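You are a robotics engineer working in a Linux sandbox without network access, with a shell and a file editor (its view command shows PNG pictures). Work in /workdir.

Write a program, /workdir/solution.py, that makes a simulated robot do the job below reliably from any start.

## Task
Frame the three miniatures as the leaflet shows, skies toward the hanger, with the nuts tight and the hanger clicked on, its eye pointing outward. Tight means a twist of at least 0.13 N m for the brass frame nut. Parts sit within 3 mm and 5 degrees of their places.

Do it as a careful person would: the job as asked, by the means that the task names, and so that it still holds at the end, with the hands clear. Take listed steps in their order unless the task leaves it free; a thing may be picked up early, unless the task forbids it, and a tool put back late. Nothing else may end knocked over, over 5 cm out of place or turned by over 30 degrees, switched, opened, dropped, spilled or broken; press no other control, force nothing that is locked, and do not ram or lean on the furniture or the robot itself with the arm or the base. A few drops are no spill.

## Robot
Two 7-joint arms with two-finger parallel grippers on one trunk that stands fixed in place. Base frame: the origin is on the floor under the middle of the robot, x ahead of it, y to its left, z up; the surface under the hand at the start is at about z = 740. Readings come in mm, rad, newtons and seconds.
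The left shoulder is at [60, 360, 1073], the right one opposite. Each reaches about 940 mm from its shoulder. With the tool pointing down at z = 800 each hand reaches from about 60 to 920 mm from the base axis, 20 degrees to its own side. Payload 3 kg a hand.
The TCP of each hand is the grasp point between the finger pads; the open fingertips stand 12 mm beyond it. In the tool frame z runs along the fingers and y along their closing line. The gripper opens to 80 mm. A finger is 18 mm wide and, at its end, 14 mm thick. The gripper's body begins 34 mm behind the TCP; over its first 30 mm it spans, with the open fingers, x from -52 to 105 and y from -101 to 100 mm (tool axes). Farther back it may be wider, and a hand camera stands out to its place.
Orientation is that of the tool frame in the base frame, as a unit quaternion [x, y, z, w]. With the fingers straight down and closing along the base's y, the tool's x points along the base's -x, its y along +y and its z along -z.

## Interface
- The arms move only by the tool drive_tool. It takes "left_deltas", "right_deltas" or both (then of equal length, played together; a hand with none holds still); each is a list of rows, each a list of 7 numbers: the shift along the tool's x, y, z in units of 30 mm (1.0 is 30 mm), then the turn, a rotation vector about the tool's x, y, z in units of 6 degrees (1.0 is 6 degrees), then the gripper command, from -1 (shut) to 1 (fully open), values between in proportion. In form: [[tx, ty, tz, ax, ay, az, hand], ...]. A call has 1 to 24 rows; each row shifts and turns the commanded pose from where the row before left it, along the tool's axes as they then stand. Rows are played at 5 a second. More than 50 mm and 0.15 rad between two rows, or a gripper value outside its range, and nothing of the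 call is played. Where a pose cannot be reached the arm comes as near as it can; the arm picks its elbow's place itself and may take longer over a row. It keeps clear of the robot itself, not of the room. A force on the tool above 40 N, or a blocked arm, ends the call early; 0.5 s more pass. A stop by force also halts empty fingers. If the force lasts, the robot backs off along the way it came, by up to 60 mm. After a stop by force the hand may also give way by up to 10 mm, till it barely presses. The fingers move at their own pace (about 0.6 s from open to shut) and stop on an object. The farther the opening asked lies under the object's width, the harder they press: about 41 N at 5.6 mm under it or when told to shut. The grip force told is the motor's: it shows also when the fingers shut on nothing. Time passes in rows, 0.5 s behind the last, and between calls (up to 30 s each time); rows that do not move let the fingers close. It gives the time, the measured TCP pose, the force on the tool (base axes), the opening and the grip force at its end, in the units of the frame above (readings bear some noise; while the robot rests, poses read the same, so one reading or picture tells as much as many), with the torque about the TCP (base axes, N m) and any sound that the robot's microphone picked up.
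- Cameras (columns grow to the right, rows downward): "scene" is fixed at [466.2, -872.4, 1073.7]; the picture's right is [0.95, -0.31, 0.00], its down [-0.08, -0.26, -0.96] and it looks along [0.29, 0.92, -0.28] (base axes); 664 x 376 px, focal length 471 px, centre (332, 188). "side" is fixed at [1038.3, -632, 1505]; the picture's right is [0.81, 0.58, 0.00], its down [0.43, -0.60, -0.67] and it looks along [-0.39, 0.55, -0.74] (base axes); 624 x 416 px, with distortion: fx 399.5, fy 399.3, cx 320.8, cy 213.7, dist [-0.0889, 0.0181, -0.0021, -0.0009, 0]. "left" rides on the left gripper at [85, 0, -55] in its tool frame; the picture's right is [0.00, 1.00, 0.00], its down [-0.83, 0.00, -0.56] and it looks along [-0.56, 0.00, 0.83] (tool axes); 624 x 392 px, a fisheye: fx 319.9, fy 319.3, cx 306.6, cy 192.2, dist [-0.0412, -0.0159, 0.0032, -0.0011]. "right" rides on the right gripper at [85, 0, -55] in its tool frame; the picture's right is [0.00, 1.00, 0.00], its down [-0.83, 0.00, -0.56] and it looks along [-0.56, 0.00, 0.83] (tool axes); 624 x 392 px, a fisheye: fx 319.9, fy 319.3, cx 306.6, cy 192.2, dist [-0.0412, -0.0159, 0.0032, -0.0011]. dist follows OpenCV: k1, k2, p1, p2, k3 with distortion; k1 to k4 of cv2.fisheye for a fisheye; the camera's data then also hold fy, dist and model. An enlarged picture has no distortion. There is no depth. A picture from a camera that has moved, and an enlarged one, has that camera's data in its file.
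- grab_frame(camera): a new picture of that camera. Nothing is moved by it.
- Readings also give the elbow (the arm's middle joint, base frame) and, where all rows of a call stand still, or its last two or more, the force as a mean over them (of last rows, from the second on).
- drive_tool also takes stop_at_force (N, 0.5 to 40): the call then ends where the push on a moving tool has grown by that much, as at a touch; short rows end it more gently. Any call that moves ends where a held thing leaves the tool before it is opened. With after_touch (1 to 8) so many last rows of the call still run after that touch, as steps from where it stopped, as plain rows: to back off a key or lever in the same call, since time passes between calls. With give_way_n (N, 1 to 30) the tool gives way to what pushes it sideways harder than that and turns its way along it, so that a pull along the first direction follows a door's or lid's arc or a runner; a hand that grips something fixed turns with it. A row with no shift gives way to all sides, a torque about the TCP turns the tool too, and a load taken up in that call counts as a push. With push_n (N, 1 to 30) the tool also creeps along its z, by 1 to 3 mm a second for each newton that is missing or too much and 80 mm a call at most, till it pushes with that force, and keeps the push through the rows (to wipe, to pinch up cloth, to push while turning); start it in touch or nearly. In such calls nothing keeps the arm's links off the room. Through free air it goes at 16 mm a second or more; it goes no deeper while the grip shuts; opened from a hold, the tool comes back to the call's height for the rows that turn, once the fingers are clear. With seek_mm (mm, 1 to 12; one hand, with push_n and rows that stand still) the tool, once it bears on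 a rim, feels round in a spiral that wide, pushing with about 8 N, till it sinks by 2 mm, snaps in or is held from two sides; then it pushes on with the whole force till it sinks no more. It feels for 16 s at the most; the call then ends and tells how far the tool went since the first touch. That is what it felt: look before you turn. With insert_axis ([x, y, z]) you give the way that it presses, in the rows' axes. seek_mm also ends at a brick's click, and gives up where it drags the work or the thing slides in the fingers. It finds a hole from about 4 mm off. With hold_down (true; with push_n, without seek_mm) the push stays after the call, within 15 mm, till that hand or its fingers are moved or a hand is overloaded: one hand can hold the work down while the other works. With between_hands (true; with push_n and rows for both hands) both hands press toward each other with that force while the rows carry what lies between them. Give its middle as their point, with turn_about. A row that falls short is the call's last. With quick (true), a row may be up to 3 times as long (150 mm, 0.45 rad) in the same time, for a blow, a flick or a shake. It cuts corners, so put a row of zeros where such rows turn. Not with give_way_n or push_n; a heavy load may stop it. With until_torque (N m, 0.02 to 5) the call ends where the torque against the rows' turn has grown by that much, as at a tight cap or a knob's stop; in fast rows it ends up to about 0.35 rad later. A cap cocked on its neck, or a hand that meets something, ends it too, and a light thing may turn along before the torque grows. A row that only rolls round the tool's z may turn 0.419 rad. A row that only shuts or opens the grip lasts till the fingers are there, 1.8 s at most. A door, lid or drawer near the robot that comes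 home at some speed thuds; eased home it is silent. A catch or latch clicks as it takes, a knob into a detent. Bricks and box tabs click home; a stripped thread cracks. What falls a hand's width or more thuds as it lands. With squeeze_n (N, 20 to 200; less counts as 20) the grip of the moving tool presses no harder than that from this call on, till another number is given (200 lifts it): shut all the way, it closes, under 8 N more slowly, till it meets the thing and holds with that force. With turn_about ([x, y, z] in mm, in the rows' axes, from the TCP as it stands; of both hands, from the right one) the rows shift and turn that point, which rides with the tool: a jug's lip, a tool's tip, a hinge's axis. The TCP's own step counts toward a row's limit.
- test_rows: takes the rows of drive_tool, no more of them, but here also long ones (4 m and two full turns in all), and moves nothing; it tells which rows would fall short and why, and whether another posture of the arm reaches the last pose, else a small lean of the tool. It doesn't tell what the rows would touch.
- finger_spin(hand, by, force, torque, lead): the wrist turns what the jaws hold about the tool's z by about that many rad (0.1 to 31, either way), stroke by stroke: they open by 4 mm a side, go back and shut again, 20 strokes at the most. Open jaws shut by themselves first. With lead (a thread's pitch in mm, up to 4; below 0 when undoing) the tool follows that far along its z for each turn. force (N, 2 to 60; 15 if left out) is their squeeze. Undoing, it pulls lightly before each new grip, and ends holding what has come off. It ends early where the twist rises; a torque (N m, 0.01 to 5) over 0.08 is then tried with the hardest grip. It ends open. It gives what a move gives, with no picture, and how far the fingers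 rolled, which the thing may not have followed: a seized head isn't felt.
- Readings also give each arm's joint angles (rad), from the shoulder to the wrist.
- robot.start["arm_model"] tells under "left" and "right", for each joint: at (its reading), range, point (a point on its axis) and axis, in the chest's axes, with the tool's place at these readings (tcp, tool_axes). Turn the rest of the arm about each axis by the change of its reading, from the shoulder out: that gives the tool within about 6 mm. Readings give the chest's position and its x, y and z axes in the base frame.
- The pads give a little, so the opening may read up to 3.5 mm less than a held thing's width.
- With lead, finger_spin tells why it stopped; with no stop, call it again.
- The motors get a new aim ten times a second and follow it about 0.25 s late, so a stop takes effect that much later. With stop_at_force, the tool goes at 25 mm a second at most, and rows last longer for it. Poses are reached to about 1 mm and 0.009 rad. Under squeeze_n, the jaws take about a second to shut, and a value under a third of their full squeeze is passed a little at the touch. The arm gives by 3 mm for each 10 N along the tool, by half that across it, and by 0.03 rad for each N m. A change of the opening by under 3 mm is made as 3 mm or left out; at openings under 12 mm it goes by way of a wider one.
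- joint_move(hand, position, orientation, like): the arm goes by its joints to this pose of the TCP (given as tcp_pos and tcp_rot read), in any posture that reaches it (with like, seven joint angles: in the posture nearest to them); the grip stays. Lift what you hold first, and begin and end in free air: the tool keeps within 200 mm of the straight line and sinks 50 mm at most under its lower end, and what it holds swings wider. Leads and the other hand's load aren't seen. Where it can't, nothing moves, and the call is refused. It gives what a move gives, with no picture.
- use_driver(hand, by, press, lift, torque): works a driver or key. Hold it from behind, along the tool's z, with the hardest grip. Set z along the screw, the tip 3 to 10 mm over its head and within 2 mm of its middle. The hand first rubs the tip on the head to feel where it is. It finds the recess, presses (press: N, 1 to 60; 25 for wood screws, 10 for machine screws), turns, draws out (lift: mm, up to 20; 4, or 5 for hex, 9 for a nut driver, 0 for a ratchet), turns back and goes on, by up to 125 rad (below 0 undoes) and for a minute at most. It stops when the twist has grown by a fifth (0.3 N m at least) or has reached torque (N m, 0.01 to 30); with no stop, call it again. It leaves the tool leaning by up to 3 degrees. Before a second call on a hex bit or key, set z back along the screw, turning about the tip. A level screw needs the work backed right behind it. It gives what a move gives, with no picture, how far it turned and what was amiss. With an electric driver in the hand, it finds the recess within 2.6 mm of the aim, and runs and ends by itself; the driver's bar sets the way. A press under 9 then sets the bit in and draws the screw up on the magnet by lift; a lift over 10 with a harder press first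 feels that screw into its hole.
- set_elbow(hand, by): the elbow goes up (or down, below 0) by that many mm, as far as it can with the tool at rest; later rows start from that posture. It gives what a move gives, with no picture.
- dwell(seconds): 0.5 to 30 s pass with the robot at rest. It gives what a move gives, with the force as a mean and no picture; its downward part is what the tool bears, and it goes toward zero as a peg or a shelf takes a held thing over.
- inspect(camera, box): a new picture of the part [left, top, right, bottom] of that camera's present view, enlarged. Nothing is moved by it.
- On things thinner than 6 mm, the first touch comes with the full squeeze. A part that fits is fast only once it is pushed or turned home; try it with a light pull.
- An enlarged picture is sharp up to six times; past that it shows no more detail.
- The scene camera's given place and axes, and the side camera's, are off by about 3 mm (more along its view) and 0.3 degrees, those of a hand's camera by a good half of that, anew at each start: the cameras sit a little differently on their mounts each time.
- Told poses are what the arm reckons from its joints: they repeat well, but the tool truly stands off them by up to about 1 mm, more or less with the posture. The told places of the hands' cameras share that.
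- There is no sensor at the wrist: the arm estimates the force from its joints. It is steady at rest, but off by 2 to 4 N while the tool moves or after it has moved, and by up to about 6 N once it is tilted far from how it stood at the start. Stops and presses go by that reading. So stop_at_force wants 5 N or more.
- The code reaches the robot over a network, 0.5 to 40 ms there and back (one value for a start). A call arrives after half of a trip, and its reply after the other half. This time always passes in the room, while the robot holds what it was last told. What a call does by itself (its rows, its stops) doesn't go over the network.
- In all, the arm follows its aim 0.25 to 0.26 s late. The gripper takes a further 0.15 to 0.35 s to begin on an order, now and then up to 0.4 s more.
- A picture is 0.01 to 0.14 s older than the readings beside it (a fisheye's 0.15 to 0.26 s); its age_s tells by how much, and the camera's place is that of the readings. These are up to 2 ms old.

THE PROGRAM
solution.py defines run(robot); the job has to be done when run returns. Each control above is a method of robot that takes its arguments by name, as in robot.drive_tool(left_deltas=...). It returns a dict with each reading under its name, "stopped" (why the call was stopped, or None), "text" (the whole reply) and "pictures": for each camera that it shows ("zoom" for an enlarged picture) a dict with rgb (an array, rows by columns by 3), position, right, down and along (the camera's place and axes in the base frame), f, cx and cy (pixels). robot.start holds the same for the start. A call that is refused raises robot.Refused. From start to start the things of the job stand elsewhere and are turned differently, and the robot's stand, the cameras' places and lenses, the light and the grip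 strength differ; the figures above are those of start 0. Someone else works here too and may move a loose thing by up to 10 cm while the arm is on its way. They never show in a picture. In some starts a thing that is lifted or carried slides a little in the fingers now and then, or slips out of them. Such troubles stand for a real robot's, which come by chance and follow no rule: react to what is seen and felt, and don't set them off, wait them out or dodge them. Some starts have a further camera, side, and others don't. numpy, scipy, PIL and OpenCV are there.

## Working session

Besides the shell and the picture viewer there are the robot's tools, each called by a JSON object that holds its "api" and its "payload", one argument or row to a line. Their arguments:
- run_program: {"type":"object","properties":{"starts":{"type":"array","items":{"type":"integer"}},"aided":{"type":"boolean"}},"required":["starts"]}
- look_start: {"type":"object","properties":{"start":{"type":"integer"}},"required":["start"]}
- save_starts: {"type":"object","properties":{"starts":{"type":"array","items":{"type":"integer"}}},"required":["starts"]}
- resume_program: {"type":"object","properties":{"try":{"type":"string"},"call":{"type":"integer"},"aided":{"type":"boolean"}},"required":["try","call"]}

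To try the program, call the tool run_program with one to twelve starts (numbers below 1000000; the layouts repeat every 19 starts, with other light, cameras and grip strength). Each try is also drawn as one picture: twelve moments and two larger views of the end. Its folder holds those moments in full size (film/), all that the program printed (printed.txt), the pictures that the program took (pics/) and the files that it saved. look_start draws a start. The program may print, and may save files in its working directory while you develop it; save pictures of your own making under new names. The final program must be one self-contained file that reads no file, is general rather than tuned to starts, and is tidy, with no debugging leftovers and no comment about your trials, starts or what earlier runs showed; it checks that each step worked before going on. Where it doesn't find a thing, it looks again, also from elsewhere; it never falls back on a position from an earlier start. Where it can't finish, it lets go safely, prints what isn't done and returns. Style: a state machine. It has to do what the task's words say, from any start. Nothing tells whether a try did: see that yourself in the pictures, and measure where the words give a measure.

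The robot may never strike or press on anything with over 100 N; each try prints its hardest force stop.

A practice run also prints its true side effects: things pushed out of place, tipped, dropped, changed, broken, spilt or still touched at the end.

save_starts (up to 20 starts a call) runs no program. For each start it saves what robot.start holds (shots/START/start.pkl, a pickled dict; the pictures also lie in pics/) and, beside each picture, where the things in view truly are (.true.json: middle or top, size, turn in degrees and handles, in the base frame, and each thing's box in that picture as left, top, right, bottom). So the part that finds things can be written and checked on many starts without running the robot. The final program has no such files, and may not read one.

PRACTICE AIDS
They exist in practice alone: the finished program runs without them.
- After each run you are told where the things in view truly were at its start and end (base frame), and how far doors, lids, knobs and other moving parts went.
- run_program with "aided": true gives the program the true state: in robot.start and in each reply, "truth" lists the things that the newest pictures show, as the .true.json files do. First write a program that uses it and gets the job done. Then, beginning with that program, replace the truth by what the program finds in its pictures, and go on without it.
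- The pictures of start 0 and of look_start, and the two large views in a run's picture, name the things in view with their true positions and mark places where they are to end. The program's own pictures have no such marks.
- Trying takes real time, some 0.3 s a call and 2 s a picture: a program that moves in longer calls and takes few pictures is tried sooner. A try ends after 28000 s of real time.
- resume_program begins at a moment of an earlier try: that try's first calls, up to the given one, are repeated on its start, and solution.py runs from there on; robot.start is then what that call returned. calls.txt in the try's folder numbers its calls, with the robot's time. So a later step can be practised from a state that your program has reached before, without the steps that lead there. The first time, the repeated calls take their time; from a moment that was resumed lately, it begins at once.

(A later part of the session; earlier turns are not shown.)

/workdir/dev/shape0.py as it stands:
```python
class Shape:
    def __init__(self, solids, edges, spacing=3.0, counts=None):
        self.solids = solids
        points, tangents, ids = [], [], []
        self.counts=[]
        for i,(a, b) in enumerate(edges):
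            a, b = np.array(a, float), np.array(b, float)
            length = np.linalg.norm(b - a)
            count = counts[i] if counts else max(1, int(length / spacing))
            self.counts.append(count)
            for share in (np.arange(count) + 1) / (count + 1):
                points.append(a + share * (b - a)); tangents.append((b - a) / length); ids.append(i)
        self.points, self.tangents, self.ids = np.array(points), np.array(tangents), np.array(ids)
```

```bash
cd /workdir && cat src/c_fitting.py src/d_finding.py
```

```text
# ------------------------------------------------------------------ pictures

def fisheye_pixels(rays, lens):
    """Where rays, given in the camera's axes, fall in a fisheye picture."""
    sideways = np.hypot(rays[..., 0], rays[..., 1]) + 1e-9
    angle = np.arctan2(sideways, rays[..., 2])
    radius = angle * np.polyval([*lens["dist"][::-1], 1.0], np.minimum(angle, 1.2) ** 2)
    flat = rays[..., :2] * (radius / sideways)[..., None]
    return flat * (lens["f"], lens["fy"]) + (lens["cx"], lens["cy"])


def camera_pose(picture):
    pose = np.eye(4)
    pose[:3] = np.c_[picture["right"], picture["down"], picture["along"], picture["position"]]
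    return pose


def sample(image, pixels):
    """The image's values at a two-dimensional array of pixel positions."""
    return cv2.remap(image, pixels.astype(np.float32), None, cv2.INTER_LINEAR,
                     borderMode=cv2.BORDER_REPLICATE)


def hue_of(rgb):
    """Red and blue against green, which light and shade leave much the same."""
    levels = np.log(rgb + 8.0)
    return levels[..., ::2] - levels[..., 1:2]


class View:
    """A picture with its camera, and the things known to stand in its way as (pose, boxes)."""

    def __init__(self, picture, pose, blockers=(), table_hue=(0, 0)):
        self.picture, self.pose, self.blockers, self.table_hue = picture, pose, list(blockers), table_hue
        self.eye = pose[:3, 3]
        self.image = cv2.GaussianBlur(picture["rgb"].astype(np.float32), (0, 0), 0.8)
        self.size = np.array(self.image.shape[1::-1])
        self.slopes = [cv2.Sobel(self.image, -1, *order, scale=1 / 8) for order in ((1, 0), (0, 1))]

    def project(self, points):
        rays, lens = moved(inverse(self.pose), points), self.picture
        if lens.get("model") == "fisheye":
            return fisheye_pixels(rays, lens) - 0.5
        flat = rays[..., :2] / np.maximum(rays[..., 2:], 1e-3)
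        return flat * lens["f"] + (lens["cx"] - 0.5, lens["cy"] - 0.5)

    def colours(self, points):
        return sample(self.image, self.project(points)[None])[0]

    def shows(self, points):
        pixels = self.project(points)
        seen = ((pixels > 3) & (pixels < self.size - 4)).all(axis=1)
        rays = points - self.eye
        seen &= rays @ self.pose[:3, 2] > 0.58 * np.linalg.norm(rays, axis=1)
        for pose, solids in self.blockers:
            seen[seen] = ~hidden(points[seen], self.eye, pose, solids, 0.0)
        return seen


# ------------------------------------------------------------------ fitting edges

@dataclass
class Fit:
    pose: np.ndarray
    support: float      # the share of the visible edges that the picture bears out
    spread: np.ndarray  # how uncertain the shift (mm) and the turn (degrees) remain


def nudge(step):
    return shift(*step[:3]) @ turn(*step[3:])


def visible_edges(view, shape, pose):
    sight = (moved(inverse(pose), view.eye) - shape.points)[:, :2]
    seen = np.abs((sight * shape.outward).sum(axis=1)) <= np.sin(np.radians(5)) * np.hypot(*sight.T)
    points = moved(pose, shape.points[seen])
    seen[seen] = view.shows(points) & ~hidden(points, view.eye, pose, shape.solids, -0.02)
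    return seen


def edge_geometry(view, shape, pose, chosen):
    """Pixels and normals of edge points, and how the pixels move with a nudge of the pose."""
    points = shape.points[chosen]
    pixels = view.project(moved(pose, points))
    along = view.project(moved(pose, points + 0.1 * shape.tangents[chosen])) - pixels
    normals = along[:, ::-1] * (1, -1) / (np.linalg.norm(along, axis=1, keepdims=True) + 1e-9)
    motion = [(view.project(moved(pose @ nudge(step), points)) - pixels) * 100 for step in np.eye(6) / 100]
    return pixels, normals, np.stack(motion, axis=-1)


def edge_offsets(view, pixels, normals, reach):
    """How far along each normal the likeliest edge lies, and how sure that edge is (0 to 1)."""
    steps = np.arange(-reach - 1, reach + 1.1, 0.5)
    line = pixels[:, None] + steps[:, None] * normals[:, None]
    slope = 0
    for aside in (-3, -1, 1, 3):
        at = line + aside * (normals[:, None, ::-1] * (1, -1))
        slope = slope + sum(sample(view.slopes[k], at) * normals[:, k, None, None] for k in (0, 1)) / 4
    strength = np.linalg.norm(slope, axis=2)
    before, peak, after = strength[:, :-2], strength[:, 1:-1], strength[:, 2:]
    merit = np.sqrt(peak) * np.exp(-0.5 * (steps[1:-1] / reach) ** 2) * ((peak >= before) & (peak > after))
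    rows, best = np.arange(len(pixels)), merit.argmax(axis=1)
    before, peak, after = before[rows, best], peak[rows, best], after[rows, best]
    between = 0.25 * (after - before) / np.maximum(2 * peak - before - after, 1e-6)
    sure = np.clip((peak - 0.6) / 1.2, 0, 1) * (merit[rows, best] > 0)
    return steps[best + 1] + np.clip(between, -0.5, 0.5), sure


def search_poses(view, shape, pose, spans, count):
    """The poses, within the spans of a nudge, whose edges lie best on those of the picture."""
    chosen = np.flatnonzero(visible_edges(view, shape, pose))
    if len(chosen) < 8:
        return [pose]
    pixels, normals, motion = edge_geometry(view, shape, pose, chosen[::1 + len(chosen) // 200])
    travel = np.sqrt((motion ** 2).sum(axis=1).mean(axis=0)) * spans
    pitch = 1.5
    while np.prod(2 * np.round(travel / pitch) + 1) > 8000:
        pitch *= 1.15
    counts = np.round(travel / pitch).astype(int)
    axes = [np.arange(-n, n + 1) * span / max(n, 1) for n, span in zip(counts, spans)]
    steps = np.stack(np.meshgrid(*axes, indexing="ij"), axis=-1).reshape(-1, 6)
    at = (pixels + np.tensordot(steps, motion, (1, 2))).astype(np.float32)
    slope = sum(sample(cv2.GaussianBlur(view.slopes[k], (0, 0), pitch / 2), at)
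                * normals[:, k, None].astype(np.float32) for k in (0, 1))
    strength = np.linalg.norm(slope, axis=2)
    remoteness = ((steps / np.maximum(spans, 1e-6)) ** 2).sum(axis=1)
    score = (strength / (strength + 2.5)).mean(axis=1) - 0.01 * remoteness
    found = []
    for _ in range(count):
        best = np.argmax(score)
        found.append(pose @ nudge(steps[best]))
        score[np.abs(at[:, ::8] - at[best, ::8]).max(axis=(1, 2)) < 3 * pitch] = -1
    return found


def fit_pose(view, shape, pose, freedom, reach=3.5):
    """Pull the shape's edges onto those of the picture; freedom is how far each of the six
    coordinates of a nudge is expected to be off."""
    stiffness = np.diag(1 / np.maximum(freedom, 1e-3) ** 2)
    step = np.zeros(6)
    for within in (reach, reach, 0.6 * reach, 2.0, 2.0):
        now = pose @ nudge(step)
        chosen = visible_edges(view, shape, now)
        if chosen.sum() < 8:
            return Fit(pose, 0.0, np.array(freedom, float))
        pixels, normals, motion = edge_geometry(view, shape, now, chosen)
        offsets, sure = edge_offsets(view, pixels, normals, within)
        effect = np.einsum("pk,pkj->pj", normals, motion)
        change = np.zeros(6)
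        for tolerance in np.linspace(1.5 * within, 0.6 * within, 5):
            misses = offsets - effect @ change
            weights = sure * np.clip(1 - (misses / tolerance) ** 2, 0, 1) ** 2
            information = effect.T @ (effect * weights[:, None]) + stiffness
            change = np.linalg.solve(information, effect.T @ (weights * offsets) - stiffness @ step)
        step = step + change
    support = np.mean(sure * (np.abs(offsets - effect @ change) < 0.9))
    return Fit(pose @ nudge(step), float(support), np.sqrt(np.diag(np.linalg.inv(information))))


def find_pose(view, shape, guess, spans, freedom):
    """The best fit at the guess or within the spans round it."""
    best = fit_pose(view, shape, guess, freedom)
    for rough in search_poses(view, shape, guess, np.array(spans, float), 4):
        if best.support > 0.93:
            break
        fine, = search_poses(view, shape, rough, np.divide(spans, 5), 1)
        fit = fit_pose(view, shape, fine, freedom)
        if fit.support > best.support + 0.02:
            best = fit
    return best


# ------------------------------------------------------------------ finding things

@dataclass(eq=False)
class Thing:
    kind: Kind
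    pose: np.ndarray
    eye: np.ndarray  # where it was seen from; its distance from there is the least certain


def grid(xs, ys, z):
    return np.stack([*np.meshgrid(xs, ys, indexing="ij"), np.full((len(xs), len(ys)), z)], axis=-1)


def commonest_hue(views):
    """The table's hue, as the camera that took these views renders it."""
    points = grid(np.arange(450, 900, 6.0), np.arange(-450, 650, 6.0), TABLE).reshape(-1, 3)
    hues = np.concatenate([hue_of(view.colours(points[view.shows(points)])) for view in views])
    counts, *bins = np.histogram2d(*hues.T, bins=100, range=[(-1, 1)] * 2)
    peak = np.unravel_index(cv2.GaussianBlur(counts, (0, 0), 2).argmax(), counts.shape)
    return np.median(hues[np.hypot(*(hues - [bins[k][peak[k]] for k in (0, 1)]).T) < 0.08], axis=0)


class TopView:
    """The table as seen from straight above, each part of it from the nearest view."""
    PITCH, HEIGHT, MARGIN = 1.5, TABLE + 14, 390

    def __init__(self, views):
        eyes = np.array([view.eye[:2] for view in views])
        self.views = views
        spans = zip(eyes.min(axis=0) - self.MARGIN, eyes.max(axis=0) + self.MARGIN, (250, -750), (1100, 900))
        self.points = grid(*[np.arange(max(low, first), min(high, last), self.PITCH)
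                             for low, high, first, last in spans], self.HEIGHT)
        size = self.points.shape[:2]
        self.source, nearest = np.full(size, -1), np.full(size, 1.4 * self.MARGIN)
        self.hue, self.edges, self.haze = np.zeros((3, *size, 2), np.float32)
        self.brightness = np.zeros(size, np.float32)
        for index, view in enumerate(views):
            distance = np.linalg.norm(self.points[..., :2] - view.eye[:2], axis=2)
            best = distance < nearest
            best[best] = view.shows(self.points[best])
            rgb = sample(view.image, view.project(self.points))
            hue = hue_of(rgb) - view.table_hue
            bare = rgb[..., 1][best & (np.linalg.norm(hue, axis=2) < 0.1)]
            nearest[best], self.source[best], self.hue[best] = distance[best], index, hue[best]
            self.brightness[best] = rgb[..., 1][best] / (np.median(bare) if len(bare) else 128)
            self.edges[best], self.haze[best] = (layer[best] for layer in self.edge_fields(rgb))

    @staticmethod
    def edge_fields(rgb):
        """Edges as vectors about 1 long: all of them, at twice the angle at which they run, and
        those of blue, which glass brightens, running with the brighter side to their left."""
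        levels = np.log(rgb + 20)
        dx, dy = (cv2.Sobel(levels, -1, *order, scale=1 / 8) for order in ((0, 1), (1, 0)))
        energy = dx * dx + dy * dy + 0.02 ** 2
        doubled = np.dstack([(dy * dy - dx * dx).sum(axis=2), -2 * (dx * dy).sum(axis=2)])
        return (doubled / energy.sum(axis=2, keepdims=True),
                np.dstack([dy[..., 2], -dx[..., 2]]) / np.sqrt(energy[..., 2:]))

    def matches(self, kind):
        """The places where the outline of that kind of thing shows, the clearest first."""
        shape, stride = kind.shape, 1 if kind.radius < 60 else 2
        pitch = self.PITCH * stride
        edges, fold = (self.haze, 1) if kind is PANE else (self.edges, 2)
        edges = 100 * cv2.GaussianBlur(edges, (0, 0), 0.7 * stride)[::stride, ::stride]
        border, (rows, columns, _) = int(kind.radius / pitch) + 2, edges.shape
        layers = [np.pad((edges @ (np.cos(angle), np.sin(angle))).astype(np.int16), border)
                  for angle in np.radians(np.arange(0, 360, 10 * fold))]
        on_top = np.flatnonzero((shape.tangents[:, 2] == 0) & (shape.points[:, 2] > 1))
        on_top = on_top[np.linspace(0, len(on_top) - 1, 50 * stride).astype(int)]
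        best, best_yaw = np.zeros((rows, columns), np.int16), np.zeros((rows, columns))
        for yaw in np.arange(0, max(kind.period, 1), np.degrees(1.7 * pitch / kind.radius)):
            cells = np.round(moved(turn(z=yaw), shape.points[on_top])[:, :2] / pitch).astype(int) + border
            headings = np.degrees(np.arctan2(shape.tangents[on_top, 1], shape.tangents[on_top, 0])) + yaw
            score = np.zeros_like(best)
            for (row, column), heading in zip(cells, headings):
                score += layers[round(heading / 10) % len(layers)][row:row + rows, column:column + columns]
            best_yaw[score > best] = yaw
            best = np.maximum(best, score)
        points, source = self.points[::stride, ::stride], self.source[::stride, ::stride]
        peaks = (best == cv2.dilate(best, np.ones((9, 9)))) & (best > 25 * len(on_top)) & (source >= 0)
        for cell in sorted(map(tuple, np.argwhere(peaks)), key=lambda cell: -best[cell]):
            pose = lying(*points[cell], best_yaw[cell]) @ shift(z=-shape.points[on_top, 2].max())
            yield self.views[source[cell]], pose

    def find(self, kind, count, known):
        """Up to so many things of that kind, other than the known ones."""
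        sightings = []
        for view, guess in itertools.islice(self.matches(kind), 150):
            if len(sightings) > count + 2:
                break
            guess = min((guess, guess @ turn(z=180)), key=lambda pose: unlikeness(view, kind, pose))
            if unlikeness(view, kind, guess) < 1.5 and not is_known(kind, guess, known):
                swing = np.degrees(4 / kind.radius) if kind.period else 0
                fit = find_pose(view, kind.shape, guess, (3, 3, 0, 0, 0, swing), (3, 3, 8, 0, 0, swing))
                doubt = unlikeness(view, kind, fit.pose)
                if doubt < 1 and fit.support > 0.55:
                    sightings.append((fit.support - 0.3 * doubt, Thing(kind, fit.pose, view.eye)))
        found = []
        for _, thing in sorted(sightings, key=lambda sighting: -sighting[0]):
            if len(found) < count and not is_known(kind, thing.pose, found):
                found.append(thing)
        return found


def is_known(kind, pose, things):
    """Whether one of the things, of much the same size, lies in that place."""
    for thing in things:
        if abs(thing.kind.radius - kind.radius) < 20:
            offset = (inverse(thing.pose) @ pose)[:2, 3]
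            if (np.abs(offset) < np.abs(thing.kind.shape.points[:, :2]).max(axis=0)).all():
                return True
    return False


def unlikeness(view, kind, pose):
    """How far the colours at that pose are from those of that kind; under 1 they agree."""
    if kind is PANE:
        rim = kind.shape.points
        inward = np.cross((0, 0, 1), kind.shape.tangents) * 3
        inside, outside = (view.colours(moved(pose, rim + step))[:, 2] for step in (inward, -inward))
        return 3 * np.mean(inside < 1.04 * outside)
    patch = grid(*[np.linspace(-0.1, 0.1, 5) * min(kind.radius, 50)] * 2, 0.0).reshape(-1, 3)
    misses = []
    for point, hue in kind.swatches:
        seen = np.median(hue_of(view.colours(moved(pose, patch + point))), axis=0) - view.table_hue
        misses.append(np.hypot(*(seen - hue)) / (0.07 + 0.3 * np.hypot(*hue)))
    return np.mean(misses)
```

```bash
cd /workdir && cat dev/x.py dev/tfind.py dev/lib0.py dev/mo.py
```

```text
import sys,pickle,glob,time,functools,os; sys.path.insert(0,'/workdir/dev')
for f in sorted(glob.glob('/workdir/src/*.py')): exec(compile(open(f).read(),f,'exec'))
from mo import montage
np.set_printoptions(precision=2,suppress=True,linewidth=170)
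_w=open('/workdir/dev/w.py').read(); exec(_w[_w.index('def L(f)'):_w.index('def bundle')])
@functools.cache
def corr(run,hand):
    p=L(f'{run}/fin80_{hand}' if run.startswith('006') else f'{run}/fin{hand}')
    v=View(p,p['mount']); sh=finger_shape(p['gap'])
    P=search_pose(v,sh,np.eye(4),[6,6,6,0,0,0]); P=search_pose(v,sh,P,[1,1,1,0,0,0]); f=fit_pose(v,sh,P,[2,2,2,.2,.2,.2],4)
    assert f.support>.7,(run,hand,f.support)
    return inverse(p['mount'])@inverse(f.pose)@p['mount']
def V(n):
    p=L(n); return View(p,camera_pose(p)@corr(n.split('/')[0],p['hand']),[(p['tool'],hand_blockers(p['gap']))])
def bundle(make,par,free,obs,iters=4,prior=1.0,reach=3.0):
    p0=dict(par)
    for it in range(iters):
        sh=make(par); A=np.eye(len(free))/prior**2; b=-A@np.array([par[k]-p0[k] for k in free]); sup=[]; D=[]
        for k in free:
            d=make({**par,k:par[k]+1e-3}).points
            D.append(d if d.shape==sh.points.shape else 2*sh.points-make({**par,k:par[k]-1e-3}).points)
        for o in obs:
            v,pose,fr=o[:3]; f=fit_pose(v,sh,pose,fr,reach); sup.append(f.support); o[3:]=[f]
            ch=visible_edges(v,sh,f.pose); px,n,m=edge_geometry(v,sh,f.pose,ch); off,s=edge_offsets(v,px,n,reach)
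            Jp=np.einsum('pk,pkj->pj',n,m); Jg=np.stack([((v.project(moved(f.pose,d[ch]))-px)*n).sum(1)*1e3 for d in D],1)
            w=s*np.clip(1-(off/(reach*1.2 if it<iters-2 else reach*.7))**2,0,1)**2
            H=Jp.T@(Jp*w[:,None])+np.diag(1/np.maximum(fr,1e-3)**2); C=Jp.T@(Jg*w[:,None])
            A+=Jg.T@(Jg*w[:,None])-C.T@np.linalg.solve(H,C); b+=Jg.T@(w*off)
        for k,x in zip(free,np.linalg.solve(A,b)): par[k]+=float(x)
    print({k:round(par[k],2) for k in free},'support',np.mean(sup).round(2),np.min(sup).round(2))
    return make(par)
def near_truth(v,name):
    c=[t for t in v.picture['truth'] if t['name'].endswith(name)]; tcp=v.picture['tool'][:3,3]
    t=min(c,key=lambda t:np.hypot(*(t['centre']-tcp)[:2]))
    P=lying(*t['centre'][:2],t['foot_top_z'][0],t['yaw']+90*(name!='rail'))
    return P@shift(-15) if name=='back' else P
R7=[f'007_start{s}' for s in (15,34,53,72)]; R8=[f'008_start{s}' for s in (15,34,53)]; R6=[f'006_start{s}' for s in S10]
def search_pose(v,sh,P,spans): return search_poses(v,sh,P,np.array(spans,float),1)[0]
def survey_views(r):
    out=[]
    for h in ('left','right'):
        vs=[V(f'{r}/sv_{h}{i}') for i in range(4)]; g=commonest_hue(vs)
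        for v in vs: v.table_hue=g
        out+=vs
    return out
def true_things(T):
    out=[]
    for t in T:
        k=[k for k in KINDS if k.name.split()[0] in t['name'].split()[0:1] and 'mini' in k.name or t['name'].endswith(k.name) or (t['name']=='frame back' and k is FRAME)][0]
        out.append(Thing(k,lying(*t['centre'][:2],t['foot_top_z'][0],t['yaw']+90*(k is not RAIL))@shift(-15*(k is FRAME)),None))
    return out
def top_image(top,things=()):
    im=np.zeros((*top.source.shape,3),np.uint8)
    for i,v in enumerate(top.views): m=top.source==i; im[m]=sample(v.picture['rgb'],v.project(top.points))[m]
    for t in things:
        q=moved(t.pose,t.kind.shape.points); q=t.eye+(q-t.eye)*((top.HEIGHT-t.eye[2])/(q[:,2:]-t.eye[2]))
        for a,b in np.round((q[::3,:2]-top.points[0,0,:2])/1.5).astype(int):
            if 0<=a<im.shape[0] and 0<=b<im.shape[1]: im[a,b]=(255,0,255)
    return im[::-1,::-1,::-1].copy()
exec(open('/workdir/dev/x.py').read())
ims=[]
for r in R6[:int(sys.argv[1])]:
    t0=time.time(); vs=survey_views(r); top=TopView(vs); t1=time.time(); things=[]
    for k in KINDS: things+=top.find(k,k.count,things)
    T=L(f'{r}/truth'); T=true_things(T if isinstance(T,list) else T['truth']); E=[]
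    for t in T:
        c=[u for u in things if u.kind is t.kind]
        if not c: print('  missing',t.kind.name); continue
        u=min(c,key=lambda u:apart(u.pose,t.pose)); e=(apart(u.pose,t.pose),u.pose[2,3]-t.pose[2,3],wrapped(yaw_of(u.pose)-yaw_of(t.pose),t.kind.period)); E.append(e)
        if e[0]>7 or abs(e[2])>3: print('  off',t.kind.name,np.round(e,1))
    print(r,len(things),'%.1f %.1f'%(t1-t0,time.time()-t1),np.abs(E).max(0),[(u.kind.name[0],*[round(float(x)) for x in u.pose[:3,3]],round(float(unlikeness([v for v in vs if v.eye is u.eye][0],u.kind,u.pose)),1)) for u in things if u.kind in (NUT,HANGER)])
    ims.append(top_image(top,things)[40:500,150:950]); pickle.dump([(u.kind.name,u.pose,u.eye) for u in things],open(f'/workdir/runs/{r}/found.pkl','wb'))
montage(ims[:4],2,800)
import pickle
SHOULDER = {'left': np.array([60., 360, 1073]), 'right': np.array([60., -360, 1073])}
def fish(ab, c):
    r = np.hypot(ab[..., 0], ab[..., 1]) + 1e-9; th = np.arctan(r); k = c['dist']
    s = th * (1 + k[0] * th**2 + k[1] * th**4 + k[2] * th**6 + k[3] * th**8) / r
    return ab * s[..., None] * [c['f'], c['fy']] + [c['cx'], c['cy']]
class Arm:
    def __init__(s, robot, h):
        s.r, s.h = robot, h; s.rep = robot.start; s.read(robot.start); s.aim = s.pose.copy(); s.g = 80.
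        c = s.lens = robot.start['pictures'][h]
        C = np.eye(4); C[:3] = np.c_[c['right'], c['down'], c['along'], c['position']]
        s.mount = inverse(s.pose) @ C
    def read(s, rep):
        s.rep = rep; P = shift(*rep[s.h + '_tcp_pos']); P[:3, :3] = Rotation.from_quat(rep[s.h + '_tcp_rot']).as_matrix(); s.pose = P
        s.gap = rep[s.h + '_finger_gap']; s.force = np.array(rep[s.h + '_ft_force'])
    def uyaw(s, P):
        d = P[:2, 3] - SHOULDER[s.h][:2]; mid = np.degrees(np.arctan2(d[1], d[0])) + (-45 if s.h == 'left' else 45)
        return mid + wrapped(yaw_of(P) - mid)
    def play(s, poses, **kw):
        for i in range(0, len(poses), 24):
            rows = []
            for P in poses[i:i + 24]:
                D = inverse(s.aim) @ P; s.aim = P
                rows.append([*map(float, D[:3, 3] / 30), *map(float, rotation_vector(D) / 6), s.g / 40 - 1])
            s.read(s.r.drive_tool(**{s.h + '_deltas': rows}, **kw))
            if s.rep['stopped'] or np.linalg.norm(s.pose[:3, 3] - s.aim[:3, 3]) > 4:
                s.aim = s.pose.copy(); return False
        return True
    def go(s, *goals, step=45., rest=0, **kw):
        poses = []; A = s.aim
        for G in goals:
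            a, b = s.uyaw(A), s.uyaw(G); ra, rb = turn(z=-a) @ shift(*-A[:3, 3]) @ A, turn(z=-b) @ shift(*-G[:3, 3]) @ G
            rv = rotation_vector(inverse(ra) @ rb); d = G[:3, 3] - A[:3, 3]
            n = int(np.ceil(max(1e-6, np.linalg.norm(d) / step, np.hypot(b - a, np.linalg.norm(rv)) / 8)))
            poses += [lying(*(A[:3, 3] + d * t), a + (b - a) * t) @ ra @ turn(*rv * t) for t in np.arange(1, n + 1) / n]; A = G
        ok = s.play(poses + [A] * rest, **kw)
        if not ok and 'stop_at_force' not in kw: print('SHORT', s.h, A[:3, 3], s.extra())
        return ok
    def extra(s):
        return ' | '.join(l for l in s.rep['text'].split('\n') if not l.startswith(('left_', 'right_', 'chest', 'time:', 'left joints', 'right joints')))
    def grip(s, g, n=1, **kw):
        s.g = g; return s.play([s.aim] * n, **kw)
    def save(s, name, pic, rep):
        d = dict(pic); d.update(tool=s.pose, gap=s.gap, truth=rep.get('truth'), mount=s.mount, hand=s.h)
        if name: pickle.dump(d, open(name + '.pkl', 'wb'))
        return d
    def shot(s, name):
        rep = s.r.grab_frame(camera=s.h); return s.save(name, rep['pictures'][s.h], rep)
    def zoom(s, name, pts):
        q = moved(inverse(s.pose @ s.mount), pts); ab = np.clip(q[:, :2] / np.maximum(q[:, 2:], 10), -1.2, 1.2)
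        lo, hi = ab.min(0), ab.max(0)
        uv = fish(np.array([[lo[0], lo[1]], [hi[0], lo[1]], [lo[0], hi[1]], [hi[0], hi[1]]]), s.lens)
        b = [max(uv[0, 0], uv[2, 0], 0), max(uv[0, 1], uv[1, 1], 0), min(uv[1, 0], uv[3, 0], 624), min(uv[2, 1], uv[3, 1], 392)]
        rep = s.r.inspect(camera=s.h, box=[int(round(v)) for v in b]); return s.save(name, rep['pictures']['zoom'], rep)
    def st(s, tag=''):
        print(tag, 't', s.rep['time'], np.round(s.pose[:3, 3], 1), 'yaw %.1f' % yaw_of(s.pose), 'F', s.force, 'T', s.rep[s.h + '_torque'], 'gap', s.gap, s.rep[s.h + '_gripper_force'], s.extra())
import sys,cv2,numpy as np
def montage(files,cols=3,size=624,out='/workdir/dev/v.png',label=True):
    ims=[]
    for f in files:
        im=cv2.imread(f) if isinstance(f,str) else f
        s=size/im.shape[1]; im=cv2.resize(im,None,fx=s,fy=s,interpolation=cv2.INTER_AREA)
        if label and isinstance(f,str): cv2.putText(im,f.split('/')[-1][:-4],(5,16),0,0.5,(0,255,255),1)
        ims.append(im)
    rows=[]
    for i in range(0,len(ims),cols):
        r=ims[i:i+cols]; H=max(a.shape[0] for a in r)
        R=np.zeros((H,size*cols,3),np.uint8)
        for j,a in enumerate(r): R[:a.shape[0],j*size:j*size+a.shape[1]]=a[:,:size]
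        rows.append(R)
    cv2.imwrite(out,np.vstack(rows))
if __name__=='__main__':
    montage(sys.argv[3:],int(sys.argv[1]),int(sys.argv[2]))
```

```bash
cd /workdir && cat dev/e7.py; cat dev/mk6.sh; ls runs
```

```text
np.set_printoptions(precision=2,suppress=True,linewidth=170)
def flat(H): return Shape([box(80,56,(0,H))],rectangle(80,56,H)+rectangle(80,56,0),2)
def spacer():
    L_,W,H,l,w=40,28,4,32,21
    return Shape([box((l,L_),2*W,(0,H)),box((-L_,-l),2*W,(0,H)),box(2*L_,(w,W),(0,H)),box(2*L_,(-W,-w),(0,H))],sum([rectangle(a,b,z) for a,b in((80,56),(64,42)) for z in (0,H)],[]),2)
def bar():
    p=dict(L=132,W=26,H=17,l=70.6,z1=7,z2=12,kl=56,kw=18)
    s=[box(p['kl'],p['kw'],(0,p['z1'])),box(p['L'],p['W'],(p['z1'],p['z2'])),box(p['l'],p['W'],(p['z1'],p['H']))]
    e=rectangle(p['L'],p['W'],p['z1'])+rectangle(p['l'],p['W'],p['H'])
    for g in (-1,1): e+=outline([(g*p['l']/2,p['W']/2),(g*p['L']/2,p['W']/2),(g*p['L']/2,-p['W']/2),(g*p['l']/2,-p['W']/2)],p['z2'])
    return Shape(s,e,2)
def rail():
    e=rectangle(274,30,10)+circle(76,0,10,7.6,12)+circle(-76,0,10,7.6,12)
    e+=[((x-22,g*15,0),(x+22,g*15,0)) for x in (-76,0,76) for g in (-1,1)]
    return Shape([box(274,30,(0,10))],e,2)
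def frame():
    T=22; a,c,w,e=40.75,28.6,28.75,123.35
    half=[(c,-e)]
    for m in (-76,0,76): half+=[(c,m-w),(a,m-w),(a,m+w),(c,m+w)]
    half+=[(c,e)]
    edges=outline(half+[(-x,-y) for x,y in half],T)+rectangle(132,274,T)+rectangle(132,274,0)
    edges+=outline([(66,-16),(96,-16),(96,16),(66,16)],10)[:3]
    return Shape([box(132,274,(0,T)),box((66,96),32,(0,10))],edges)
SH=dict(miniature=flat(5),spacer=spacer(),pane=flat(3),bar=bar(),rail=rail()); FR=frame()
def look(a,name,pts,extra=()):
    return cview(a.zoom(name,pts),a.corr,extra)
def loc(v,sh,P,spans,free):
    P=search_pose(v,sh,P,spans); P=search_pose(v,sh,P,np.array(spans)/4); return fit_pose(v,sh,P,free,3)
def side(robot,name,P,rad):
    c=robot.start['pictures']['scene']; q=moved(inverse(camera_pose(c)),P); u=q[:2]/q[2]*c['f']+[c['cx'],c['cy']]; r=rad/q[2]*c['f']
    p=robot.inspect(camera='scene',box=[int(v) for v in (u[0]-r*1.7,u[1]-r,u[0]+r*1.7,u[1]+r)])['pictures']['zoom']
    cv2.imwrite(name+'.png',p['rgb'][...,::-1]); pickle.dump(p,open(name+'.pkl','wb'))
def settle(a,G,tol=.25):
    bias=np.zeros(3)
    for i in range(6):
        A=shift(*bias)@G
        a.go(*( [shift(0,0,6)@A] if i==0 else [shift(0,3,5)@A]*2),shift(0,0,2)@A,A,rest=2)
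        e=a.pose[:3,3]-G[:3,3]
        if np.hypot(*e[:2])<tol: break
        bias[:2]-=e[:2]*.8
    print('  settle',i,e,round(wrapped(yaw_of(a.pose)-yaw_of(G)),2))

def cyl(x,y,d,z):
    return [box((x-d/2*c,x+d/2*c),(y-d/2*s,y+d/2*s),z) for c,s in ((.97,.24),(.87,.49),(.7,.7),(.49,.87),(.24,.97))]
SH['nut']=Shape(cyl(0,0,20,(3,11.5)), circle(0,0,12,19.6,48)+circle(0,0,12,6.6,24),1)
SH['hanger']=Shape(cyl(0,0,18,(0,12)), circle(0,0,12,18,48)+circle(18,0,3.3,19.4,48)+circle(18,0,3.3,13.7,36),1)
def loc2(v,sh,P,spans,free):
    a=fit_pose(v,sh,P,free,4); b=loc(v,sh,P,spans,free)
    return a if a.support>b.support-.03 else b
def run(robot):
    Lf, Rt = Arm(robot, 'left'), Arm(robot, 'right')
    T = robot.start['truth']
    fr = [t for t in T if t['name'] == 'frame back'][0]
    F = lying(*fr['centre'][:2], 742, fr['yaw'] + 90) @ shift(-15)
    for a,sg in ((Lf,1),(Rt,-1)):
        a.go(tool_pose(450,sg*520,1000)); a.corr,f=calib(a.zoom('fin'+a.h,moved(a.pose, corners(box(20, 120, (-25, 14))))))
    jobs=[]
    for nm,y in (('blue noon miniature',0),('pink dawn miniature',76),('orange dusk miniature',-76)): jobs.append((Lf,[t for t in T if t['name']==nm][0],shift(0,y,10),11.6,56))
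    for nm,z,tz in (('cream spacer',15,11.6),('clear pane',19,11.6)):
        for t,y in zip([t for t in T if t['name']==nm],(76,0,-76)): jobs.append((Lf,t,shift(0,y,z),tz,56))
    for t,y in zip([t for t in T if t['name'].endswith('bar')],(114,38,-38,-114)): jobs.append((Rt,t,shift(0,y,15),20.5,26))
    for t,x in zip(sorted([t for t in T if t['name'].endswith('rail')],key=lambda t:t['centre'][0]),(51,-51)): jobs.append((Rt,t,lying(x,0,22,90),13.5,30))
    for (x,y),(u,w) in zip(((546,-140),(520,-214),(579,-304),(441,-265)),((51,76),(-51,-76),(-51,76),(51,-76))): jobs.append((Rt,dict(name='nut',centre=[x,y],yaw=-90,foot_top_z=[740]),shift(u,w,42),15,20))
    jobs.append((Rt,dict(name='hanger',centre=[655,-226],yaw=-177.5,foot_top_z=[740]),shift(81,0,10),16,18))
    placed=[]
    for k,(a,t,seat,tz,w) in enumerate(jobs):
        nm=t['name'].split()[-1]; sh=SH[nm]; print('==',k,nm); small=nm in('nut','hanger')
        yaw=wrapped(t['yaw']+90,180)+(90 if nm=='rail' else 0)
        P=lying(*t['centre'][:2],t['foot_top_z'][0],yaw); G=tool_pose(0,0,tz)
        a.g=80.; a.go(shift(z=110)@P@G,shift(z=110 if nm=='rail' else 30 if small else 55)@P@G,rest=2)
        v=look(a,f'{k}a',moved(P,corners(np.array([sh.points.min(0)-15,sh.points.max(0)+15]))))
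        if not small:
            tt=min([x for x in v.picture['truth'] if x['name']==t['name']],key=lambda x:np.hypot(*np.subtract(x['centre'],t['centre'])[:2]))
            if tt['centre']!=t['centre']:
                print('MOVED',t,tt); t=tt; P=lying(*t['centre'][:2],t['foot_top_z'][0],wrapped(t['yaw']+90,180)+(90 if nm=='rail' else 0)); a.go(shift(z=80)@P@G,rest=2); v=look(a,f'{k}a',moved(P,corners(np.array([sh.points.min(0)-15,sh.points.max(0)+15]))))
        f=loc2(v,sh,P,[6,6,0,0,0,3*(nm!='nut')] if small else [3,3,2,0,0,1.5],[3,3,.5,.2,.2,2*(nm!='nut')]); print(' part',(inverse(P)@f.pose)[:3,3],f.support); P=levelled(f.pose)
        a.g=w+7; a.go(shift(z=20)@P@G,rest=3); a.go(P@G,step=5,rest=1,stop_at_force=8)
        a.grip(0,2,squeeze_n=200); a.st(' shut'); H=inverse(a.pose)@P; H[1,3]=0
        a.go(shift(z=8)@a.aim,shift(z=70)@a.aim,step=20)
        a.go(shift(z=45)@F@seat@G,step=35,rest=2)
        if nm=='rail':
            a.shot(f'{k}bf'); A=a.aim; a.go(shift(-seat[0,3])@A,rest=2); v=cview(a.shot(f'{k}sf'),a.corr); a.zoom(f'{k}s',moved(F,corners(box(130,200,(20,40)))))
        elif small:
            a.shot(f'{k}bf'); a.go(shift(z=12 if nm=='nut' else 24)@F@seat@G,rest=2); v=look(a,f'{k}b',np.r_[moved(a.pose@H,corners(box(40,40,(0,15)))),moved(F@seat,corners(box(30,30,(-10,10))))])
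        else:
            a.shot(f'{k}bf'); v=look(a,f'{k}b',np.r_[moved(a.pose@H,corners(box(100,70,(0,5)))),moved(F@seat,corners(box(150,150,(0,5))))])
        h=loc2(v,sh,a.pose@H,[2,1,2,0,2,1*(nm!='nut')],[1,.5,.7,.3,1,.3]); D=inverse(a.pose@H)@h.pose; print(' held',D[:3,3],rotation_vector(D),round(h.support,2),h.spread)
        v.blockers+=[(h.pose,[s+[[-1],[1]] for s in sh.solids])]+[(F@s,[b+[[-.5],[.5]] for b in q.solids]) for s,q in placed]
        if small:
            f=Fit(F,0,0)
            tp=Shape([],circle(0,0,0,4.6,24),.5) if nm=='nut' else Shape([],circle(0,0,0,5.8,24)+circle(0,0,-1,8,24),.5)
            Q=F@seat@shift(z=0 if nm=='nut' else 10); g=loc(v,tp,Q,[2.5,2.5,0,0,0,0],[2,2,.1,0,0,0]); print(' tip',(inverse(Q)@g.pose)[:3,3],g.support)
            f=Fit(g.pose@inverse(Q)@F,0,0)
        else:
            f=loc2(v,FR,F,[4,4,2,0,0,1.5],[3,3,2,.3,.3,1]); D=inverse(F)@f.pose; print(' frame',D[:3,3],rotation_vector(D),round(f.support,2),f.spread)
            if f.support>.6: F=lying(*f.pose[:2,3],742,yaw_of(f.pose))
        H=inverse(a.pose)@h.pose; goal=f.pose@seat@inverse(H)
        up={'miniature':15,'spacer':10,'pane':6,'bar':10,'rail':24,'nut':4,'hanger':14}[nm]
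        if nm=='rail': a.go(A)
        for dx in (0,.9,-.9):
            settle(a,shift(z=up)@goal@shift(dx))
            if dx==0: v=look(a,f'{k}c',np.r_[moved(a.pose@H,corners(box(40,40,(0,15)))),moved(F@seat,corners(box(30,30,(-10,10))))] if small else np.r_[moved(a.pose@H,corners(box(100,70,(0,5)))),moved(F@seat,corners(box(140,140,(0,5))))])
            a.go(shift(z=-up-(8 if nm=='nut' else 1.5))@a.aim,step=1.2,stop_at_force=5); a.st(' lowered'); print('  above goal',a.pose[:3,3]-goal[:3,3])
            if a.pose[2,3]-goal[2,3]<2.2 or small: break
        if nm=='nut':
            side(robot,f'side{k}',a.pose[:3,3]-[0,0,12],25)
            for i in range(4):
                a.read(robot.finger_spin(hand=a.h,by=31,lead=1.0 if k<17 else 2.0,torque=0.16 if k%2 else .2)); a.aim=a.pose.copy(); a.g=a.gap; a.st(' spin'); side(robot,f'side{k}_{i}',a.pose[:3,3]-[0,0,12],25)
                if a.rep['stopped']: break
        if nm=='hanger':
            side(robot,f'side{k}',a.pose[:3,3]-[0,0,12],25)
            for n in (12,25):
                a.play([a.aim]*5,push_n=n); a.aim=a.pose.copy(); a.st(' push'); print('  above goal',a.pose[:3,3]-goal[:3,3])
            side(robot,f'side{k}_0',a.pose[:3,3]-[0,0,12],25)
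        a.grip(w+6,2); a.go(shift(z=5)@a.aim,shift(z=15)@a.aim,shift(z=70)@a.aim,rest=2)
        v=look(a,f'{k}d',moved(F@seat,corners(box(60,60,(0,5)) if small else box(150,150,(0,5)))))
        print('  true',[(x['name'][-6:],x['centre'],x['foot_top_z']) for x in v.picture['truth'] if x['name']=='frame back' or x['name']==t['name'] and np.hypot(*(x['centre']-a.pose[:3,3])[:2])<30])
        if nm in('bar','rail'): placed.append((seat,sh))
        if k==8: a.go(shift(z=50)@a.aim,tool_pose(450,520,1000))
    a.g=80.; a.go(F@tool_pose(-20,0,180),rest=2); a.shot('endf'); a.go(tool_pose(450,-520,1000))
cd /workdir; (cat src/a_geometry.py dev/shape0.py src/c_fitting.py dev/lib0.py; sed -n '/^def fingers/,$p' dev/w.py; cat "$@") > solution.py
002_start0
003_start0
004_start0
005_start19
006_start0
006_start1
006_start11
006_start12
006_start15
006_start17
006_start2
006_start4
006_start7
006_start8
007_start15
007_start34
007_start53
007_start72
008_start15
008_start34
008_start53
```

```bash
cd /workdir && cat dev/w.py | head -60; ls shots/0 shots/0/pics runs/006_start11; cat shots/0/pics/*scene*.true.json | head -c 1500; python3 -c "
import pickle
s=pickle.load(open('shots/0/start.pkl','rb'))
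print(s.keys()); print(s['arm_model'])"
```

```text
import sys,pickle,glob,time; sys.path.insert(0,'/workdir/dev')
for f in ('src/a_geometry.py','dev/shape0.py','src/c_fitting.py'): exec(open('/workdir/'+f).read())
from mo import montage
np.set_printoptions(precision=2,suppress=True,linewidth=170)
def L(f): return pickle.load(open('/workdir/runs/'+f+'.pkl','rb'))
S10=[0,1,2,4,7,8,11,12,15,17]
def draw(view,shape,pose,im=None,col=None):
    if im is None: im=view.picture['rgb'][...,::-1].copy()
    ch=visible_edges(view,shape,pose)
    if ch.sum()==0: return im
    px,n,_=edge_geometry(view,shape,pose,ch); o,s=edge_offsets(view,px,n,2.0)
    for p,oo,ss in zip(px,o,s): cv2.circle(im,tuple(np.round(p*16).astype(int)),16,col or ((0,255,0) if abs(oo)<0.9 and ss>0.5 else (0,0,255)),-1,cv2.LINE_AA,4)
    return im
def bundle(make,par,free,obs,iters=4,prior=1.0,reach=3.0,spacing=3.0):
    """obs: list of [view,pose,freedom]; refines par (dict) for keys in free"""
    p0=dict(par)
    for it in range(iters):
        sh=Shape(*make(par),spacing=spacing); A=np.eye(len(free))/prior**2; b=-A@np.array([par[k]-p0[k] for k in free]); sup=[]
        D=[Shape(*make({**par,k:par[k]+0.01}),counts=sh.counts).points for k in free]
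        for o in obs:
            v,pose,fr=o[:3]; f=fit_pose(v,sh,pose,fr,reach); sup.append(f.support)
            if len(o)>3: o[3]=f
            else: o.append(f)
            ch=visible_edges(v,sh,f.pose); px,n,m=edge_geometry(v,sh,f.pose,ch); off,s=edge_offsets(v,px,n,reach)
            Jp=np.einsum('pk,pkj->pj',n,m); Jg=np.stack([((v.project(moved(f.pose,d[ch]))-px)*n).sum(1)*100 for d in D],1)
            w=s*np.clip(1-(off/(reach*1.2 if it<iters-2 else reach*.7))**2,0,1)**2
            H=Jp.T@(Jp*w[:,None])+np.diag(1/np.maximum(fr,1e-3)**2); C=Jp.T@(Jg*w[:,None])
            A+=Jg.T@(Jg*w[:,None])-C.T@np.linalg.solve(H,C); b+=Jg.T@(w*off)
        d=np.linalg.solve(A,b)
        for k,x in zip(free,d): par[k]+=float(x)
    print({k:round(par[k],2) for k in free}); print('support',np.mean(sup).round(2),np.min(sup).round(2))
    return Shape(*make(par),spacing=spacing)
def fingers(gap,m=1.5):
    out=[box((-45,22+m),200,(-100,-33+m))]
    for s in (-1,1):
        for (y0,y1),z,x in (((0,14.5),(-10,12),9),((9,22),(-14,-4),10),((14,29),(-40,-12),11)):
            ys=sorted([s*(gap/2+y0-m),s*(gap/2+y1+m)]); out.append(box(2*(x+m),tuple(ys),(z[0]-m,z[1]+m)))
    return out
FE=[((8.24,1.5,10.64),(8.24,12.5,10.64)),((8.77,9.51,7),(8.77,9.51,-5)),((8.81,14.39,6),(8.81,14.46,-5)),((8,8.1,-5.26),(-8,8.1,-5.26)),((-8.41,1,-5.07),(-8.41,7.5,-5.07)),((9.08,16.72,-7),(9.78,21.98,-16)),((-9.2,9.06,-7),(-10.01,14.28,-16))]
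def fshape(gap): return Shape([],[tuple((x,s*(gap/2+y),z) for x,y,z in seg) for seg in FE for s in (-1,1)],spacing=.7)
def calib(p):
    v=View(p,p['mount']); sh=fshape(p['gap']-.1)
    P=search_pose(v,sh,np.eye(4),[6,6,6,0,0,0]); P=search_pose(v,sh,P,[1,1,1,0,0,0]); f=fit_pose(v,sh,P,[2,2,2,.2,.2,.2],4)
    return inverse(p['mount'])@inverse(f.pose)@p['mount'],f
def cview(p,corr,extra=()): return View(p,camera_pose(p)@corr,[(p['tool'],fingers(p['gap'],1.0)),*extra])
runs/006_start11:
cal_left-100.pkl
cal_left-20.pkl
cal_left60.pkl
cal_right-100.pkl
cal_right-20.pkl
cal_right60.pkl
calls.txt
cl_bar.pkl
cl_miniature.pkl
cl_pane.pkl
cl_rail.pkl
cl_spacer.pkl
film
film.png
fin20_left.pkl
fin20_right.pkl
fin80_left.pkl
fin80_right.pkl
found.pkl
pics
printed.txt
solution.py
sv_left0.pkl
sv_left1.pkl
sv_left2.pkl
sv_left3.pkl
sv_right0.pkl
sv_right1.pkl
sv_right2.pkl
sv_right3.pkl
truth.pkl

shots/0:
pics
start.pkl

shots/0/pics:
000_left.json
000_left.png
000_left.true.json
000_right.json
000_right.png
000_right.true.json
000_scene.json
000_scene.png
000_scene.true.json
000_side.json
000_side.png
000_side.true.json
{"time_s": 0.0, "things": [{"name": "frame back", "centre": [790.0, 0.0, 763.0], "size": [274.0, 162.0, 42.0], "yaw": -90.0, "tilt": 0, "foot_top_z": [742.0, 784.0], "box": [300, 187, 406, 246]}, {"name": "pink dawn miniature", "centre": [717.0, 325.0, 754.0], "size": [56.0, 80.0, 5.0], "yaw": -89.0, "tilt": 0, "foot_top_z": [752.0, 757.0], "box": [269, 173, 303, 182]}, {"name": "cream spacer", "centre": [602.0, 388.0, 754.0], "size": [56.0, 80.0, 4.0], "yaw": -93.0, "tilt": 0, "foot_top_z": [752.0, 756.0], "box": [224, 171, 255, 179]}, {"name": "clear pane", "centre": [827.0, 398.0, 753.0], "size": [56.0, 80.0, 3.0], "yaw": -90.0, "tilt": 0, "foot_top_z": [752.0,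 755.0], "box": [303, 165, 333, 172]}, {"name": "blue noon miniature", "centre": [720.0, 241.0, 754.0], "size": [56.0, 80.0, 5.0], "yaw": -87.0, "tilt": 0, "foot_top_z": [752.0, 757.0], "box": [276, 180, 313, 190]}, {"name": "cream spacer", "centre": [603.0, 310.0, 754.0], "size": [56.0, 80.0, 4.0], "yaw": -90.0, "tilt": 0, "foot_top_z": [752.0, 756.0], "box": [227, 178, 261, 187]}, {"name": "clear pane", "centre": [829.0, 312.0, 753.0], "size": [56.0, 80.0, 3.0], "yaw": -89.0, "tilt": 0, "foot_top_z": [752.0, 755.0], "box": [311, 172, 344, 180]}, {"name": "orange dusk miniature", "centre": [715.0, 398.0, 754.0], "size": [56.0, 80.0, 5.0], "yaw": -90.0, "tilt": 0, "foot_top_z": [752.0, 757.0], "box": [264, 167, 296, 175]}, {"name": "cream spacer", "centre": [603.0, 228.0, 754.0], "size": [56.0, 80.0, 4.0], "yaw": -92dict_keys(['stopped', 'text', 'time', 'left_tcp_pos', 'left_tcp_rot', 'left_ft_force', 'left_torque', 'left_finger_gap', 'left_gripper_force', 'left_joint angles', 'left_elbow', 'right_tcp_pos', 'right_tcp_rot', 'right_ft_force', 'right_torque', 'right_finger_gap', 'right_gripper_force', 'right_joint angles', 'right_elbow', 'chest position', 'chest axes', 'pictures', 'arm_model'])
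{'left': {'at': [0.21345, 0.28833, 0.08884, 1.71356, -0.0281, 1.14145, 0.31049], 'range': [[-2.86234, 2.86234], [-1.72788, 1.72788], [-2.86234, 2.86234], [0.10472, 3.03687], [-2.86234, 2.86234], [-0.57596, 3.12414], [-3.64774, 2.07694]], 'point': [[60.0, 360.0, 0.0], [60.0, 360.0, 0.0], [147.8, 341.0, 303.0], [223.2, 317.1, 279.6], [589.1, 202.2, 194.5], [589.1, 202.2, 194.5], [672.8, 175.4, 87.5]], 'axis': [[0.0, 0.0, -1.0], [0.2119, 0.9773, 0.0], [-0.2778, 0.0602, -0.9587], [0.2942, 0.9554, -0.0252], [-0.8656, 0.2775, 0.4167], [0.3054, 0.9522, 0.0003], [0.0004, -0.0004, 1.0]], 'slides': [False, False, False, False, False, False, False], 'tcp': [672.8, 175.4, -12.5], 'tool_axes': [[-1.0, -0.0001, 0.0004], [-0.0001, 1.0, 0.0004], [-0.0004, 0.0004, -1.0]]}, 'right': {'at': [0.0939, 0.06842, 0.08674, 2.00242, -0.00681, 1.07128, 0.18396], 'range': [[-2.86234, 2.86234], [-1.72788, 1.72788], [-2.86234, 2.86234], [0.10472, 3.03687], [-2.86234, 2.86234], [-0.57596, 3.12414], [-3.64774, 2.07694]], 'point': [[60.0, -360.0, 0.0], [60.0, -360.0, 0.0], [81.5, -358.0, 315.3], [162.5, -343.2, 309.6], [532.8, -274.9, 198.0], [532.8, -274.9, 198.0], [619.3, -258.8, 91.0]], 'axis': [[0.0, 0.0, 1.0], [-0.0938, 0.9956, 0.0], [0.0681, 0.0064, 0.9977], [-0.1795, 0.9837, 0.0059], [0.8629, 0.1604, -0.4792], [-0.1827, 0.9832, 0.0], [-0.0003, -0.0001, -1.0]], 'slides': [False, False, False, False, False, False, False], 'tcp': [619.3, -258.8, -9.0], 'tool_axes': [[-1.0, 0.0003, 0.0003], [0.0003, 1.0, -0.0001], [-0.0003, -0.0001, -1.0]]}}
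```

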